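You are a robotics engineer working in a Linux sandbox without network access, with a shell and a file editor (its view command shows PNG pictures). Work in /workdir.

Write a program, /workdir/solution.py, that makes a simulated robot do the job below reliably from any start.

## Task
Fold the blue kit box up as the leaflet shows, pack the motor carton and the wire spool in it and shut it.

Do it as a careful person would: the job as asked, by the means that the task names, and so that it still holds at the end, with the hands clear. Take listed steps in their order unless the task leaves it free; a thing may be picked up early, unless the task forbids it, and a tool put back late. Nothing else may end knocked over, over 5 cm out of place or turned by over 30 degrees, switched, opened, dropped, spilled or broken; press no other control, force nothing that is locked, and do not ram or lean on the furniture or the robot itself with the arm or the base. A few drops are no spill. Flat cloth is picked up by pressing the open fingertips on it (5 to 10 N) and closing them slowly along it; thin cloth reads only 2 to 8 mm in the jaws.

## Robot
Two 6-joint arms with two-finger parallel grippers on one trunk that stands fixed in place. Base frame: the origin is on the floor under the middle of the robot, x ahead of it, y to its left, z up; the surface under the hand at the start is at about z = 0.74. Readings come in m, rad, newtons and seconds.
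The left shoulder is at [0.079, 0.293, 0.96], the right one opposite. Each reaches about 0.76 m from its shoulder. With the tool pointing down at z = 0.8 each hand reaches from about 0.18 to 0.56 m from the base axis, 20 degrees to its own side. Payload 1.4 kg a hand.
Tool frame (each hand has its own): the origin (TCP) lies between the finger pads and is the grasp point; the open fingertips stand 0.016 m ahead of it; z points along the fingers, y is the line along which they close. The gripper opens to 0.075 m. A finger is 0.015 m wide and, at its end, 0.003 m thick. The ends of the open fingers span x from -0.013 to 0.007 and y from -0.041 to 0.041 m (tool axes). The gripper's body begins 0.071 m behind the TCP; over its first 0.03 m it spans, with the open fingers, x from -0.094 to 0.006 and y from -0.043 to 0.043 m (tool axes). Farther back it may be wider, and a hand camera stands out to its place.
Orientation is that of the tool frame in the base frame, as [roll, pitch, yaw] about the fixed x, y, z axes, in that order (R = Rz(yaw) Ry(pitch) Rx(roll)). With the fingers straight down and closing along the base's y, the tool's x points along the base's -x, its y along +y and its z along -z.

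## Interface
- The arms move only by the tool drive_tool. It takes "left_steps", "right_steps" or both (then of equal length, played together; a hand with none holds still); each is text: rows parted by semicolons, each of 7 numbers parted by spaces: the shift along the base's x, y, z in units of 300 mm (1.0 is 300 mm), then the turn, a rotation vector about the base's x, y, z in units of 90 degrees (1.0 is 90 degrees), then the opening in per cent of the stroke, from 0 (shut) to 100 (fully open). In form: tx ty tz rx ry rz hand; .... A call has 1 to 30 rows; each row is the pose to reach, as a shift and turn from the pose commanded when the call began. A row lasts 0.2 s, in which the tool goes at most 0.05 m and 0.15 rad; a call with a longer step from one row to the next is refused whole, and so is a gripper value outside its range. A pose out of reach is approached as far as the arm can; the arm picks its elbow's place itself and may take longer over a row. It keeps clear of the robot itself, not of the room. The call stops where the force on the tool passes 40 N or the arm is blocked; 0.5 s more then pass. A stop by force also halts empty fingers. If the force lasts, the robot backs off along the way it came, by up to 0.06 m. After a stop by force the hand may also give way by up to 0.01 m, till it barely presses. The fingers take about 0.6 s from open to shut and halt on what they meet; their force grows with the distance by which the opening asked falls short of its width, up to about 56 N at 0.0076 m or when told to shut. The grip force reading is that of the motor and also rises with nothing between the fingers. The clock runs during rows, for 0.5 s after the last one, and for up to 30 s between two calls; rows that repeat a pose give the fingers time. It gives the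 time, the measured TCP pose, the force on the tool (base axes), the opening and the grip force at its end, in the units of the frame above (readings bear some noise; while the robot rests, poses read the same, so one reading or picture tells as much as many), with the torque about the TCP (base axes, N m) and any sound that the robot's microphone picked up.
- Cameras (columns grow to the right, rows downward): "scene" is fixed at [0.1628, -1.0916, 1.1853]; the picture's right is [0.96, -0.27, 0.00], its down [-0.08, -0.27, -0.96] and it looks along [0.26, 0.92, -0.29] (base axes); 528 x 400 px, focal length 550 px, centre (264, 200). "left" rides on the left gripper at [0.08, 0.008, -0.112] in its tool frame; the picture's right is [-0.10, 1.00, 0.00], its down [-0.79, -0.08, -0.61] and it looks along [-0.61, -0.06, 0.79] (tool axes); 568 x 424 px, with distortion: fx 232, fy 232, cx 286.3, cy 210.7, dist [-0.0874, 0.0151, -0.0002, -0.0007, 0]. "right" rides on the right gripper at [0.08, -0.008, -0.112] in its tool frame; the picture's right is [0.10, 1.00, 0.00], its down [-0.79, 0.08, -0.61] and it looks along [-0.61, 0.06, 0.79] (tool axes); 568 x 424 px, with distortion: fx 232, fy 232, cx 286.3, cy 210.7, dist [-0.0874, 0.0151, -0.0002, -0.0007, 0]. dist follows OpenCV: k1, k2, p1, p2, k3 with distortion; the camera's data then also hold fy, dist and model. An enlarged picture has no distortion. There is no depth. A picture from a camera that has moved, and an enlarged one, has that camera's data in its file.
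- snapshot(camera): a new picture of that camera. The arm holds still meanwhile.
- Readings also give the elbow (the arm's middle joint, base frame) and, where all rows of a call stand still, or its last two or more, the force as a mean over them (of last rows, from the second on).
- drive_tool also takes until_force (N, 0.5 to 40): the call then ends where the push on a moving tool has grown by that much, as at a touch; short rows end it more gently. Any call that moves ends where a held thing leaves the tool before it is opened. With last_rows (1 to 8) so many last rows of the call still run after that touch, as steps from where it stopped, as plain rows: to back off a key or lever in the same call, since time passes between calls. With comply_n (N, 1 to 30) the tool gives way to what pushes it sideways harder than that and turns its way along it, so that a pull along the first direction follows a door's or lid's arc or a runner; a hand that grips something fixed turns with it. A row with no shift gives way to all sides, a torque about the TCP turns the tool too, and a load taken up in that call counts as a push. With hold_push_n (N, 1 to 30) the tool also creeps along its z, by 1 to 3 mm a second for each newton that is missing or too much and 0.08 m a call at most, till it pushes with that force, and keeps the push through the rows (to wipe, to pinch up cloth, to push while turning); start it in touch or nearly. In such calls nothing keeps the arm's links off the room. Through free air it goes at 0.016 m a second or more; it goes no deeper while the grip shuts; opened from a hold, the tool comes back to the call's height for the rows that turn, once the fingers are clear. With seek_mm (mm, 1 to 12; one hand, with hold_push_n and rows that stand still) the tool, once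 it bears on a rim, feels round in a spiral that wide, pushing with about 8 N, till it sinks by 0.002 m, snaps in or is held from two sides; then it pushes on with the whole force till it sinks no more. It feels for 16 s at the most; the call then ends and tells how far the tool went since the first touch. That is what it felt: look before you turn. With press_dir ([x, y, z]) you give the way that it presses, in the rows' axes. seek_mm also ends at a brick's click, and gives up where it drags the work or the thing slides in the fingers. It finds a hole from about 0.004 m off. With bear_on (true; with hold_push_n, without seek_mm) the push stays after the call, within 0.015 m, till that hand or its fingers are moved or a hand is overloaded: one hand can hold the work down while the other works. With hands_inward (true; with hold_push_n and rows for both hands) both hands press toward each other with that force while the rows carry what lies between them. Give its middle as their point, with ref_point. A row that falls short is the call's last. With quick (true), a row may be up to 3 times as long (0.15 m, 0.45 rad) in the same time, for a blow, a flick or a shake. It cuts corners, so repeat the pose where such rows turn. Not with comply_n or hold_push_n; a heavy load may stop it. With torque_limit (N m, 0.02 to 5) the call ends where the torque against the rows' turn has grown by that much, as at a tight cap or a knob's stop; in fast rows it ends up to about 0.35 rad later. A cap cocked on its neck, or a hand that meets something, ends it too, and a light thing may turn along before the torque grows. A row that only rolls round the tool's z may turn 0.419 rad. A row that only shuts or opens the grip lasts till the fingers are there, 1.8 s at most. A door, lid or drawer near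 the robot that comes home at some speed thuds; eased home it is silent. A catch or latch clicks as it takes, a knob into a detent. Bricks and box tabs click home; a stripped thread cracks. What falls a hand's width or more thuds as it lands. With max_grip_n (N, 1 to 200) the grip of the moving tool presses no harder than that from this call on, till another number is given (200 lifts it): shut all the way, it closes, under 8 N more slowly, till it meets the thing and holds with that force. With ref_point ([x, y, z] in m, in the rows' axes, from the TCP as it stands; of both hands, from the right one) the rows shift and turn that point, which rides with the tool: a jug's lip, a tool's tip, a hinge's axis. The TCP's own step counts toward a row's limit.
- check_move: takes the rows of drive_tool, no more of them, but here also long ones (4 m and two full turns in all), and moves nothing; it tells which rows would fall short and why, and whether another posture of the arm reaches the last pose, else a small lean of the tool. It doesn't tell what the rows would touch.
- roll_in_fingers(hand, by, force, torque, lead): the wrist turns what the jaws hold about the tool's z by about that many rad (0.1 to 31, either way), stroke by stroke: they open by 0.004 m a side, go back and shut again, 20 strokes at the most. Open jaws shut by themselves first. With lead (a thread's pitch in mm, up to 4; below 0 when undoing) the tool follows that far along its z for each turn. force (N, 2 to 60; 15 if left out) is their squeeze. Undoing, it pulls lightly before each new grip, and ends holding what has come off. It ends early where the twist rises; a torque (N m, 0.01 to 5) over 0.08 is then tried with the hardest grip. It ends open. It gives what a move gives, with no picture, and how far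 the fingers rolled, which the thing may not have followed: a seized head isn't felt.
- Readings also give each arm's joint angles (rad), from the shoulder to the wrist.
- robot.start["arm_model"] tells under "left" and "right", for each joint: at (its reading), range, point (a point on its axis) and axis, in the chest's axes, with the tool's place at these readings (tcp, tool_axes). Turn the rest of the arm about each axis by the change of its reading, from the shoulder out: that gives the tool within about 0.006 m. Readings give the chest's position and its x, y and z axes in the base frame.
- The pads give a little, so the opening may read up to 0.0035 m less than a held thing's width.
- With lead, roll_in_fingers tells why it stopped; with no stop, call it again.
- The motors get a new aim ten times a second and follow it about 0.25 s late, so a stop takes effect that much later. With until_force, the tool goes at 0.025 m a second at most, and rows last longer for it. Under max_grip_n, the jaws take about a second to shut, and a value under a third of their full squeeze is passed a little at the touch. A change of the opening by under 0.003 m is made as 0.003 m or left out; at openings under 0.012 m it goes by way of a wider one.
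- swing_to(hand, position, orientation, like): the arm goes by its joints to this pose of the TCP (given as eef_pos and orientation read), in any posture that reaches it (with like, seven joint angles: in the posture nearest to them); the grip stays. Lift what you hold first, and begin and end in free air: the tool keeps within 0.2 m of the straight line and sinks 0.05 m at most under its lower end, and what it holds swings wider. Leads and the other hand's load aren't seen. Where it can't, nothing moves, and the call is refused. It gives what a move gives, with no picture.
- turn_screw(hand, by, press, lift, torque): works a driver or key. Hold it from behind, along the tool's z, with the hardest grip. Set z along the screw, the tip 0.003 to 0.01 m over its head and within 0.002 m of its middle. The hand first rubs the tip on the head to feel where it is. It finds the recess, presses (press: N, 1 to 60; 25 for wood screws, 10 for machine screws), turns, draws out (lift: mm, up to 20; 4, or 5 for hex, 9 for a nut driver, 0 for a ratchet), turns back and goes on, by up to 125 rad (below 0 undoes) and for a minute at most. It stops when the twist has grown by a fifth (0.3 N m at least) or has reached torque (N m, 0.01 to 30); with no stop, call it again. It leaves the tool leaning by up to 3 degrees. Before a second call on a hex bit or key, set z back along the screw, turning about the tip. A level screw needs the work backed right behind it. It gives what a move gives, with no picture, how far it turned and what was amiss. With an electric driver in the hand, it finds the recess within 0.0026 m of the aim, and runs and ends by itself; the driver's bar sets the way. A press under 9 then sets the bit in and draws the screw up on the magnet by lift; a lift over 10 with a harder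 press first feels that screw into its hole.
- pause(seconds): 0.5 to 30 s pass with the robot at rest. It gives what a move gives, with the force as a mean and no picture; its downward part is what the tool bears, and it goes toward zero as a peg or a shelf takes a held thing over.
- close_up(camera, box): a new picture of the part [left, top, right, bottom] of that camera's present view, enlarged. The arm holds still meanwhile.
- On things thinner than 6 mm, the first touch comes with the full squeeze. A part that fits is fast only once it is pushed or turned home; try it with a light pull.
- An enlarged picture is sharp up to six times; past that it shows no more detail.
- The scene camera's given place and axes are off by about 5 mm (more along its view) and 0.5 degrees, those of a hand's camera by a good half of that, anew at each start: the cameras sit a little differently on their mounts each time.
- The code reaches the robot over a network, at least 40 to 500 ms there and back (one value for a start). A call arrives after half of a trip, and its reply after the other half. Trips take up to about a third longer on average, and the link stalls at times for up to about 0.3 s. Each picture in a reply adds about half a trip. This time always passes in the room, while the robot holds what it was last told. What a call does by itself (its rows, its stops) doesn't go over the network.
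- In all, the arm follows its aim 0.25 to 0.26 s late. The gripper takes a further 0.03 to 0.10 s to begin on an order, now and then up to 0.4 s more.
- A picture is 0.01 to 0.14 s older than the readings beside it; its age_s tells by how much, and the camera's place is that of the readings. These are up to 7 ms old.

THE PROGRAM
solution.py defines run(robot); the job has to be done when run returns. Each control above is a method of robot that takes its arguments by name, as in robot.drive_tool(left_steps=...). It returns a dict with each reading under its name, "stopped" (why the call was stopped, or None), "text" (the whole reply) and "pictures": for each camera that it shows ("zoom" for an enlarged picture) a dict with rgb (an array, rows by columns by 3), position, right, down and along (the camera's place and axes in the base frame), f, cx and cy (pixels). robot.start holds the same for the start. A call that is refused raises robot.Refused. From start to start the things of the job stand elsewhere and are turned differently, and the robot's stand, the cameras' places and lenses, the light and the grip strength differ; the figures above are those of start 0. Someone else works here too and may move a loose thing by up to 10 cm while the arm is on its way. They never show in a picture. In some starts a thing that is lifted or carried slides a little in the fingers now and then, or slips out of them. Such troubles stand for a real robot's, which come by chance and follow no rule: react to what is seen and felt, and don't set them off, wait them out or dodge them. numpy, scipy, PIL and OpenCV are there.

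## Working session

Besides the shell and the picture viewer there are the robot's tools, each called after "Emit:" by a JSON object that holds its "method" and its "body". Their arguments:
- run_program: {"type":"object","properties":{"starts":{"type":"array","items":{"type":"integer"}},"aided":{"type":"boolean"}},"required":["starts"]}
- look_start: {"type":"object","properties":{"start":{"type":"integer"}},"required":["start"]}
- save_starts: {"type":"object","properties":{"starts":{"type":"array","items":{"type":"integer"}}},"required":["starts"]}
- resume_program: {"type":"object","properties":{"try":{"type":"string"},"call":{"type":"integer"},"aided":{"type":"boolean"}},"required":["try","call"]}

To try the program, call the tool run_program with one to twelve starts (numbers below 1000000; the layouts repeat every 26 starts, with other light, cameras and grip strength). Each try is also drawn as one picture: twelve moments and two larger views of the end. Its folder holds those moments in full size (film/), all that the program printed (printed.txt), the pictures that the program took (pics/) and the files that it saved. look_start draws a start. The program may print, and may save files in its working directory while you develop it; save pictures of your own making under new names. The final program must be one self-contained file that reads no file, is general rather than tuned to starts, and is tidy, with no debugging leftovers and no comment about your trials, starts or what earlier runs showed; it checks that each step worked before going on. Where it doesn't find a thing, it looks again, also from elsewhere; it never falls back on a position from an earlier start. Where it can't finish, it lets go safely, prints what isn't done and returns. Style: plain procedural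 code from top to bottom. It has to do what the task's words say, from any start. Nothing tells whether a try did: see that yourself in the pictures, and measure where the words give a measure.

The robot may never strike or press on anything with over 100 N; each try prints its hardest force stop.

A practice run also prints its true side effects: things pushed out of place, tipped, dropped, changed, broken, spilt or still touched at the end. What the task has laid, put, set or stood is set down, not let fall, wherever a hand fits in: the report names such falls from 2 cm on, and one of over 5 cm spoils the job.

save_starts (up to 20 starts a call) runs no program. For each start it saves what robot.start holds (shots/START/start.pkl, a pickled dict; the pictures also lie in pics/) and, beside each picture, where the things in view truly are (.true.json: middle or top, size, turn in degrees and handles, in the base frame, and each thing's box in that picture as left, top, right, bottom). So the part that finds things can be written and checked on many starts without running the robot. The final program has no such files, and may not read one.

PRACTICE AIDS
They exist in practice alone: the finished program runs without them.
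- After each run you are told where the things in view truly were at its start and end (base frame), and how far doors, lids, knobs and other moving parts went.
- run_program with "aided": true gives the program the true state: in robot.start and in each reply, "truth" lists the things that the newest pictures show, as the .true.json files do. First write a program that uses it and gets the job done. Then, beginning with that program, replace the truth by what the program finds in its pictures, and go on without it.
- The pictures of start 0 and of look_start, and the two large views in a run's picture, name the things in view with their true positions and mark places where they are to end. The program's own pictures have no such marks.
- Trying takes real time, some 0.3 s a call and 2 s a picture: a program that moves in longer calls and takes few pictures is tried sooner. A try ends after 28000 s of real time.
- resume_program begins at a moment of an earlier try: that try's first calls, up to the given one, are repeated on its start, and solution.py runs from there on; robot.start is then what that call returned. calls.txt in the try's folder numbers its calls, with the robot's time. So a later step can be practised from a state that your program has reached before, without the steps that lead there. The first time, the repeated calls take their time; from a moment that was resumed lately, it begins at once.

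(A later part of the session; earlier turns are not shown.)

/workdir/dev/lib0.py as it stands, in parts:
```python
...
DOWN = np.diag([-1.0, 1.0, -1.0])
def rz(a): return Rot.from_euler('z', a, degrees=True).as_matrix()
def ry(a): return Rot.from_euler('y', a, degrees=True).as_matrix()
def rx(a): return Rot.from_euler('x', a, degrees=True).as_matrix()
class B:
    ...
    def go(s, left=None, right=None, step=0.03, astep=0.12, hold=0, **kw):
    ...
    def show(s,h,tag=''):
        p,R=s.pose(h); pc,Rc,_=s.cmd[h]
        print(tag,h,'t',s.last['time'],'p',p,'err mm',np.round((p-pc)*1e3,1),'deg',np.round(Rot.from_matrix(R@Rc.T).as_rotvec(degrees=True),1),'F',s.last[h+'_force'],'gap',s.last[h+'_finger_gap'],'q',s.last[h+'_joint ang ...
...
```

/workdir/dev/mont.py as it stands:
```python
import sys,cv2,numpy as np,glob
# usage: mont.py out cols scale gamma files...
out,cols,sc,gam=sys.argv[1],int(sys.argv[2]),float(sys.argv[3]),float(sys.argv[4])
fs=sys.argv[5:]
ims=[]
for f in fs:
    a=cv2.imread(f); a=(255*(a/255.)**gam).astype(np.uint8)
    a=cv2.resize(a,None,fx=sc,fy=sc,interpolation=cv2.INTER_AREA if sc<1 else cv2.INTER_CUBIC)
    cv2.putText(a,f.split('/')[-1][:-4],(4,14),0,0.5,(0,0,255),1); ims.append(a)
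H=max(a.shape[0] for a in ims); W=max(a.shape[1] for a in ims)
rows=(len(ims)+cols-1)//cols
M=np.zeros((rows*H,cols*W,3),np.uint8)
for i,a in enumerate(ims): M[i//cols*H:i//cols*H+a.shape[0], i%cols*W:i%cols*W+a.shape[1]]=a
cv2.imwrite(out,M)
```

View /workdir/pics/a.png

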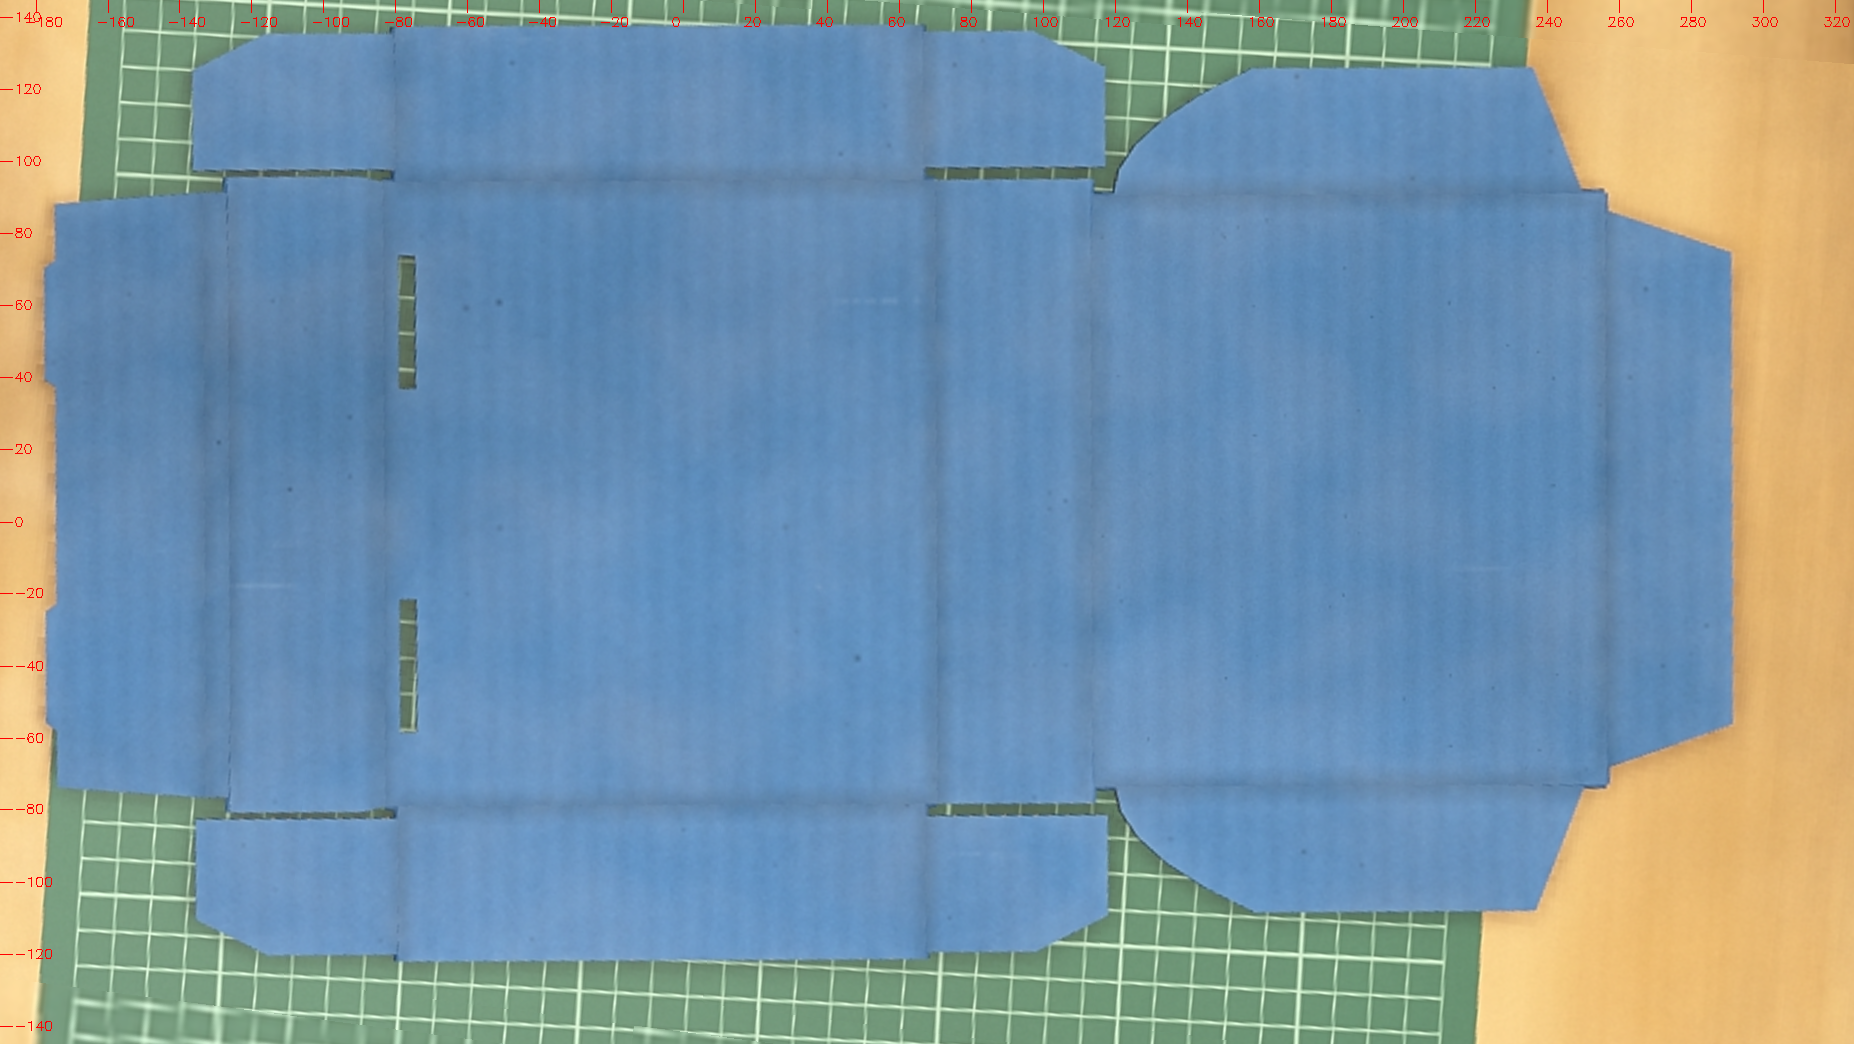

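```bash
cd /workdir; cat > dev/kin.py <<'E'
def skew(a): return np.array([[0,-a[2],a[1]],[a[2],0,-a[0]],[-a[1],a[0],0]])
def expm(v):
    t=np.linalg.norm(v)
    if t<1e-12: return np.eye(3)
    K=skew(v/t); return np.eye(3)+np.sin(t)*K+(1-np.cos(t))*K@K
JI=[0,1,3,4,5,6]
class Arm:
    def __init__(s,start,h):
        m=start['arm_model'][h]; c=np.array(start['chest position']); A=np.array(start['chest axes']).T
        s.at=np.array(m['at'])[JI]; s.rng=np.array(m['range'])[JI]
        s.pt=np.array(m['point'])[JI]@A.T+c; s.ax=np.array(m['axis'])[JI]@A.T; s.ax/=np.linalg.norm(s.ax,axis=1)[:,None]
        s.tcp=A@np.array(m['tcp'])+c; s.R=A@Rot.from_matrix(np.array(m['tool_axes']).T).as_matrix()
    def fk(s,q,full=False):
        R=np.eye(3); t=np.zeros(3); pts=[]; axs=[]
        for i in range(6):
            pts.append(R@s.pt[i]+t); axs.append(R@s.ax[i])
            E=expm(s.ax[i]*(q[i]-s.at[i])); t=t+R@(s.pt[i]-E@s.pt[i]); R=R@E
        p=R@s.tcp+t; R=R@s.R
        if full: return p,R,np.array(pts),np.array(axs)
        return p,R
    def jac(s,q):
        p,R,pts,axs=s.fk(q,True)
        return p,R,np.vstack([np.cross(axs,p-pts).T,axs.T])
    def ik(s,p1,R1,q=None,it=60):
        q=np.array([s.at[0],0.6,1.5,0.8,1.57,0.0]) if q is None else np.array(q)
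        for k in range(it):
            p,R,J=s.jac(q); e=np.r_[p1-p,0.2*Rot.from_matrix(R1@R.T).as_rotvec()]; J[3:]*=0.2
            if np.linalg.norm(e)<1e-5: break
            d=J.T@np.linalg.solve(J@J.T+1e-5*np.eye(6),e); d*=min(1,0.4/np.abs(d).max())
            q=np.clip(q+d,s.rng[:,0],s.rng[:,1])
        return q,np.linalg.norm(e)
E
cat > dev/e3.py <<'E'
def run(robot):
    b=B(robot); rng=np.random.default_rng(1); out=[]
    box=[t for t in robot.start['truth'] if t['name']=='blue kit box'][0]; c=np.array(box['centre'])
    for h,sg in (('right',-1),('left',1)):
        o='left' if h=='right' else 'right'
        b.go(**{o:[([0.3,-sg*0.45,0.98],DOWN,None)]})
        A=Arm(robot.start,h); n=0
        while n<22:
            p=c+[rng.uniform(-0.1,0.1),sg*rng.uniform(-0.05,0.12),rng.uniform(0.04,0.16)]
            az=np.degrees(np.arctan2(p[1]-sg*0.3,p[0]-0.06))
            R=rz(az)@ry(-rng.uniform(0,45))@rx(rng.uniform(-25,25))@rz(rng.uniform(-90,90))@DOWN
            q,e=A.ik(p,R)
            if e>1e-4 or np.min(np.minimum(q-A.rng[:,0],A.rng[:,1]-q))<0.15 or q[2]<0.6: continue
            if (p+R@[-0.1,0,-0.05])[2]<0.78 or (p+R@[0.1,0,-0.1])[2]<0.78: continue
            b.go(**{h:[(p,R,100)]},step=0.04,astep=0.14,hold=1); b.show(h)
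            s=robot.snapshot(camera=h)
            out.append(dict(h=h,cmd=(p,R),read={k:v for k,v in b.last.items() if k not in('pictures',)},pic=s['pictures'][h])); n+=1
    pickle.dump(dict(start=robot.start,data=out),open('cal.pkl','wb'))
E
cat dev/lib0.py dev/kin.py dev/e3.py > solution.py
```

```text
(no output)
```

Emit:
{"method": "run_program", "body": {"starts": [14,40], "aided": true}}

```text
start 14: the program ran to its end; ended at 140 s after 90 calls; force stops 0; side effects: none; picture: runs/007_start14/film.png
truly, at the start (base frame, m): blue kit box middle [0.386, -0.01, 0.741], turned -99.0 degrees; motor carton middle [0.458, 0.267, 0.754], turned 42.0 degrees; blue kit box inside top [0.388, -0.01, 0.743], turned -99.0 degrees; wire spool middle [0.478, -0.206, 0.753], turned -111.0 degrees; blue kit box left front ear middle [0.304, 0.112, 0.741], turned to -0.0 degrees (shut 90.0, open 0.0); blue kit box left side middle [0.403, 0.097, 0.741], turned to 0.0 degrees (shut 90.0, open 0.0); blue kit box left back ear middle [0.499, 0.081, 0.741], turned to 0.0 degrees (shut 90.0, open 0.0); blue kit box front wall middle [0.289, 0.005, 0.741], turned to -0.0 degrees (shut 90.0, open 0.0); blue kit box wall top middle [0.264, 0.009, 0.741], turned to -0.0 degrees (shut 90.0, open 0.0); blue kit box inner wall middle [0.24, 0.013, 0.741], turned to -0.0 degrees (shut 90.0, open 0.0); blue kit box back wall middle [0.483, -0.026, 0.741], turned to -0.0 degrees (shut 90.0, open 0.0); blue kit box left lid wing middle [0.593, 0.056, 0.741], turned to 0.0 degrees (shut 90.0, open 0.0); blue kit box right front ear middle [0.27, -0.101, 0.741], turned to -0.0 degrees (shut 90.0, open 0.0); blue kit box right side middle [0.369, -0.117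, 0.741], turned to 0.0 degrees (shut 90.0, open 0.0); blue kit box lid middle [0.575, -0.04, 0.741], turned to 0.0 degrees (shut 90.0, open 0.0); blue kit box right back ear middle [0.465, -0.132, 0.741], turned to 0.0 degrees (shut 90.0, open 0.0)
truly, at the end (base frame, m): blue kit box middle [0.386, -0.01, 0.741], turned -99.0 degrees; motor carton middle [0.458, 0.267, 0.754], turned 42.0 degrees; blue kit box inside top [0.388, -0.01, 0.743], turned -99.0 degrees; wire spool middle [0.478, -0.206, 0.753], turned -111.0 degrees; blue kit box left side middle [0.403, 0.097, 0.741], turned to 0.0 degrees (shut 90.0, open 0.0); blue kit box left back ear middle [0.499, 0.081, 0.741], turned to 0.0 degrees (shut 90.0, open 0.0); blue kit box back wall middle [0.483, -0.026, 0.741], turned to -0.0 degrees (shut 90.0, open 0.0); blue kit box left front ear middle [0.304, 0.112, 0.741], turned to -0.0 degrees (shut 90.0, open 0.0); blue kit box front wall middle [0.289, 0.005, 0.741], turned to -0.0 degrees (shut 90.0, open 0.0); blue kit box wall top middle [0.264, 0.009, 0.741], turned to -0.0 degrees (shut 90.0, open 0.0); blue kit box right side middle [0.369, -0.117, 0.741], turned to 0.0 degrees (shut 90.0, open 0.0); blue kit box inner wall middle [0.24, 0.013, 0.741], turned to -0.0 degrees (shut 90.0, open 0.0); blue kit box left lid wing middle [0.593, 0.056, 0.741], turned to 0.0 degrees (shut 90.0, open 0.0); blue kit box right back ear middle [0.465, -0.132, 0.741], turned to 0.0 degrees (shut 90.0, open 0.0); blue kit box lid middle [0.575, -0.04, 0.741], turned to 0.0 degrees (shut 90.0, open 0.0); blue kit box right front ear middle [0.27, -0.101, 0.741], turned to -0.0 degrees (shut 90.0, open 0.0)
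truly, parts that move: blue kit box left front ear turns from 90 (shut) to 0 (open) degrees: -0 at the start, -0 to -0 on the way, -0 at the end; blue kit box left side turns from 90 (shut) to 0 (open) degrees: 0 at the start, 0 to 0 on the way, 0 at the end; blue kit box left back ear turns from 90 (shut) to 0 (open) degrees: 0 at the start, 0 to 0 on the way, 0 at the end; blue kit box front wall turns from 90 (shut) to 0 (open) degrees: -0 at the start, -0 to -0 on the way, -0 at the end; blue kit box wall top turns from 90 (shut) to 0 (open) degrees: -0 at the start, -0 to -0 on the way, -0 at the end; blue kit box inner wall turns from 90 (shut) to 0 (open) degrees: -0 at the start, -0 to -0 on the way, -0 at the end; blue kit box back wall turns from 90 (shut) to 0 (open) degrees: -0 at the start, -0 to -0 on the way, -0 at the end; blue kit box left lid wing turns from 90 (shut) to 0 (open) degrees: 0 at the start, 0 to 0 on the way, 0 at the end
, 0.508, 0.0, 2.026, 0.265, 1.445, -0.112]
 left t 93.3 p [ 0.3105 -0.0217  0.8502] err mm [-1.   0.5  1.8] deg [-0.3 -0.  -0.2] F [-0.5, 0.7, -0.3] gap 0.075 q [0.979, 0.497, 0.0, 1.728, 0.625, 1.843, 0.396]
 left t 95.8 p [0.4596 0.0635 0.8511] err mm [ 1.3 -1.  -2.1] deg [-0.3 -0.   0.2] F [-1.4, 1.1, 0.4] gap 0.075 q [0.686, 0.791, 0.0, 1.281, 0.881, 1.845, -0.623]
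 left t 98.9 p [0.3022 0.1043 0.8449] err mm [ 1.2  0.6 -0.9] deg [ 0.3  0.1 -0.2] F [1.6, -0.6, -0.6] gap 0.075 q [0.637, -0.03, 0.0, 2.513, 0.054, 1.571, 0.309]
 left t 101.6 p [ 0.2941 -0.0266  0.8631] err mm [1.3 1.6 1.1] deg [ 0.2 -0.2  0.2] F [-3.2, 2.3, 0.5] gap 0.075 q [0.695, 0.382, 0.0, 2.005, 0.393, 1.175, 1.166]
 left t 106.5 p [0.3176 0.0285 0.7957] err mm [ 0.7  1.7 -2.6] deg [0.5 0.4 0.5] F [-0.3, 0.3, -0.8] gap 0.075 q [0.838, 0.321, 0.0, 2.388, -0.127, 1.391, -1.124]
 left t 111.5 p [ 0.2975 -0.0319  0.8057] err mm [ 2.3 -1.6  1.7] deg [-0.3 -0.6 -0.4] F [-0.1, 0.3, 0.6] gap 0.075 q [0.806, 0.449, 0.0, 2.117, 0.155, 1.473, 1.295]
 left t 116.6 p [0.4752 0.0729 0.858 ] err mm [-1.6 -2.5 -3.6] deg [-0.   0.5  0.2] F [1.4, -1.2, -0.2] gap 0.075 q [0.757, 0.574, 0.0, 1.868, 0.152, 2.101, -1.253]
 left t 119.3 p [0.3088 0.0072 0.7886] err mm [-0.8  6.  -3.6] deg [0.8 0.3 0.3] F [1.2, 0.2, -0.4] gap 0.075 q [0.852, 0.426, 0.0, 2.176, 0.086, 1.358, -0.759]
 left t 121.8 p [ 0.3431 -0.0413  0.8669] err mm [-0.6  2.1 -3. ] deg [0.3 0.5 0.4] F [0.7, 0.1, -1.1] gap 0.075 q [1.035, 0.398, 0.0, 1.939, 0.321, 1.737, -1.318]
 left t 124.1 p [0.3721 0.0592 0.8   ] err mm [0.2 2.7 0.2] deg [ 0.4 -0.1  0.2] F [-1.2, 0.7, 0.0] gap 0.075 q [0.579, 0.475, 0.0, 2.016, 0.389, 1.136, -1.401]
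 left t 126.4 p [0.3287 0.0127 0.835 ] err mm [-0.6  2.2 -1.6] deg [-0.2  0.7  0.4] F [1.6, -0.1, -0.2] gap 0.075 q [0.873, 0.215, 0.0, 2.461, -0.23, 1.44, -1.45]
 left t 129.5 p [ 0.4492 -0.0487  0.7932] err mm [-2.   0.8  1. ] deg [-0.3  0.  -0.8] F [-1.0, 1.2, -0.5] gap 0.075 q [0.857, 0.761, 0.0, 1.747, -0.105, 1.868, -0.421]
 left t 132.4 p [0.3127 0.0062 0.8198] err mm [ 0.3  0.5 -1.9] deg [-0.2 -0.1  0.6] F [0.5, -0.5, -0.4] gap 0.075 q [0.97, 0.269, 0.0, 2.461, -0.281, 1.574, -1.222]
 left t 134.7 p [0.4731 0.0445 0.7964] err mm [ 1.7 -1.3  1.4] deg [-0.2 -0.2 -0.1] F [-5.9, 3.2, -0.2] gap 0.075 q [0.63, 0.956, 0.0, 1.152, 0.937, 1.546, -1.206]
 left t 139.8 p [0.4113 0.0465 0.7818] err mm [-1.1  1.7 -3. ] deg [ 0.2  0.4 -0.2] F [0.5, 0.8, -0.6] gap 0.075 q [0.623, 0.51, 0.0, 2.238, -0.232, 1.815, 1.3]

start 40: the program ran to its end; ended at 161 s after 90 calls; force stops 0; side effects: none; picture: runs/007_start40/film.png
truly, at the start (base frame, m): blue kit box middle [0.386, -0.01, 0.741], turned -99.0 degrees; motor carton middle [0.458, 0.267, 0.754], turned 42.0 degrees; blue kit box inside top [0.388, -0.01, 0.743], turned -99.0 degrees; wire spool middle [0.479, -0.206, 0.753], turned -111.0 degrees; duster middle [0.692, 0.501, 0.76], its own corners [[0.741, 0.528, 0.746], [0.785, 0.455, 0.741], [0.693, 0.526, 0.78], [0.64, 0.577, 0.741]], 20% lying open
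truly, at the end (base frame, m): blue kit box middle [0.386, -0.01, 0.741], turned -99.0 degrees; motor carton middle [0.458, 0.267, 0.754], turned 42.0 degrees; blue kit box inside top [0.388, -0.01, 0.743], turned -99.0 degrees; wire spool middle [0.479, -0.206, 0.753], turned -111.0 degrees; blue kit box left side middle [0.403, 0.097, 0.741], turned to 0.0 degrees (shut 90.0, open 0.0); blue kit box left back ear middle [0.499, 0.081, 0.741], turned to 0.0 degrees (shut 90.0, open 0.0); blue kit box back wall middle [0.483, -0.025, 0.741], turned to -0.0 degrees (shut 90.0, open 0.0); blue kit box front wall middle [0.289, 0.005, 0.741], turned to -0.0 degrees (shut 90.0, open 0.0); blue kit box left front ear middle [0.304, 0.112, 0.741], turned to -0.0 degrees (shut 90.0, open 0.0); blue kit box wall top middle [0.264, 0.009, 0.741], turned to -0.0 degrees (shut 90.0, open 0.0); blue kit box right side middle [0.369, -0.117, 0.741], turned to 0.0 degrees (shut 90.0, open 0.0); blue kit box inner wall middle [0.24, 0.013, 0.741], turned to -0.0 degrees (shut 90.0, open 0.0); blue kit box right back ear middle [0.465, -0.132, 0.741], turned to 0.0 degrees (shut 90.0, open 0.0); blue kit box left lid wing middle [0.593, 0.057, 0.741], turned to 0.0 degrees (shut 90.0, open 0.0); blue kit box lid middle [0.575, -0.04, 0.741], turned to 0.0 degrees (shut 90.0, open 0.0); blue kit box right front ear middle [0.27, -0.101, 0.741], turned to -0.0 degrees (shut 90.0, open 0.0)
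truly, parts that move: blue kit box left front ear turns from 90 (shut) to 0 (open) degrees: -0 at the start, -0 to -0 on the way, -0 at the end; blue kit box left side turns from 90 (shut) to 0 (open) degrees: 0 at the start, 0 to 0 on the way, 0 at the end; blue kit box right side turns from 90 (shut) to 0 (open) degrees: 0 at the start, 0 to 0 on the way, 0 at the end; blue kit box right back ear turns from 90 (shut) to 0 (open) degrees: 0 at the start, 0 to 0 on the way, 0 at the end; blue kit box right front ear turns from 90 (shut) to 0 (open) degrees: -0 at the start, -0 to -0 on the way, -0 at the end; blue kit box back wall turns from 90 (shut) to 0 (open) degrees: -0 at the start, -0 to -0 on the way, -0 at the end; blue kit box front wall turns from 90 (shut) to 0 (open) degrees: -0 at the start, -0 to -0 on the way, -0 at the end; blue kit box right lid wing turns from 90 (shut) to 0 (open) degrees: 0 at the start, 0 to 0 on the way, 0 at the end
 0.504, 0.0, 2.032, 0.264, 1.456, -0.103]
 left t 106.7 p [ 0.31   -0.0212  0.8506] err mm [-1.5  1.   2.2] deg [-0.4  0.1 -0.3] F [-1.1, 0.9, -0.4] gap 0.075 q [0.977, 0.494, 0.0, 1.731, 0.623, 1.84, 0.396]
 left t 109.6 p [0.4571 0.0647 0.8546] err mm [-1.2  0.2  1.4] deg [-0.4 -0.3  0.2] F [-1.7, 0.9, 0.4] gap 0.075 q [0.688, 0.77, 0.0, 1.304, 0.874, 1.847, -0.623]
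 left t 113.3 p [0.3015 0.1042 0.8444] err mm [ 0.5  0.5 -1.4] deg [ 0.2  0.1 -0.1] F [1.3, -0.9, -1.0] gap 0.075 q [0.639, -0.031, 0.0, 2.52, 0.047, 1.573, 0.312]
 left t 116.6 p [ 0.2943 -0.0245  0.8627] err mm [1.5 3.7 0.7] deg [ 0.4 -0.2  0. ] F [-1.7, 1.6, -0.2] gap 0.075 q [0.689, 0.382, 0.0, 2.005, 0.398, 1.175, 1.159]
 left t 122.0 p [0.3166 0.0274 0.7974] err mm [-0.3  0.6 -0.9] deg [0.3 0.  0.2] F [2.0, -1.5, -2.1] gap 0.075 q [0.841, 0.314, 0.0, 2.391, -0.127, 1.395, -1.126]
 left t 127.5 p [ 0.2955 -0.0309  0.8064] err mm [ 0.3 -0.6  2.4] deg [-0.2 -0.3 -0.1] F [0.5, -0.4, -0.3] gap 0.075 q [0.806, 0.443, 0.0, 2.121, 0.161, 1.47, 1.3]
 left t 133.2 p [0.4762 0.0752 0.8578] err mm [-0.6 -0.2 -3.8] deg [0.2 0.4 0.1] F [0.3, -1.5, 1.4] gap 0.075 q [0.752, 0.574, 0.0, 1.873, 0.145, 2.101, -1.262]
 left t 136.4 p [0.31   0.0027 0.7899] err mm [ 0.4  1.5 -2.3] deg [ 0.4 -0.   0.1] F [-1.1, 1.2, -0.3] gap 0.075 q [0.857, 0.431, 0.0, 2.166, 0.084, 1.358, -0.757]
 left t 139.4 p [ 0.344  -0.0429  0.8659] err mm [ 0.3  0.5 -4. ] deg [0.2 0.2 0.2] F [0.3, 1.0, -0.7] gap 0.075 q [1.037, 0.405, 0.0, 1.939, 0.311, 1.738, -1.323]
 left t 142.3 p [0.3718 0.056  0.8012] err mm [-0.1 -0.5  1.4] deg [ 0.1 -0.3  0.3] F [1.5, -0.3, 0.0] gap 0.075 q [0.586, 0.471, 0.0, 2.016, 0.38, 1.134, -1.391]
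 left t 145.1 p [0.3298 0.0107 0.8352] err mm [ 0.5  0.2 -1.4] deg [0.1 0.4 0.5] F [1.4, -0.9, -1.8] gap 0.075 q [0.878, 0.222, 0.0, 2.452, -0.229, 1.449, -1.449]
 left t 148.7 p [ 0.4502 -0.0499  0.7949] err mm [-1.  -0.4  2.7] deg [-0.2 -0.2 -0.6] F [-1.3, -0.1, -0.2] gap 0.075 q [0.859, 0.763, 0.0, 1.74, -0.099, 1.874, -0.419]
 left t 152.0 p [0.3148 0.0061 0.8205] err mm [ 2.4  0.4 -1.2] deg [-0.2  0.   0.4] F [0.7, -1.3, -0.2] gap 0.075 q [0.962, 0.271, 0.0, 2.452, -0.272, 1.566, -1.23]
 left t 154.9 p [0.4688 0.0477 0.7954] err mm [-2.6  1.9  0.4] deg [ 0.   0.1 -0.4] F [-4.9, 3.4, 1.6] gap 0.075 q [0.63, 0.939, 0.0, 1.19, 0.923, 1.546, -1.211]
 left t 160.6 p [0.4121 0.0457 0.7825] err mm [-0.3  0.9 -2.3] deg [ 0.1  0.3 -0.3] F [0.6, -1.1, -0.7] gap 0.075 q [0.625, 0.51, 0.0, 2.234, -0.232, 1.817, 1.3]
```

```bash
cd /workdir; ls runs/007_start14 ; python3 dev/mont.py pics/a.png 4 0.8 1 $(ls runs/007_start14/pics/0[1-4]*_right.png | head -12)
```

```text
cal.pkl
calls.txt
film
film.png
pics
printed.txt
solution.py
```

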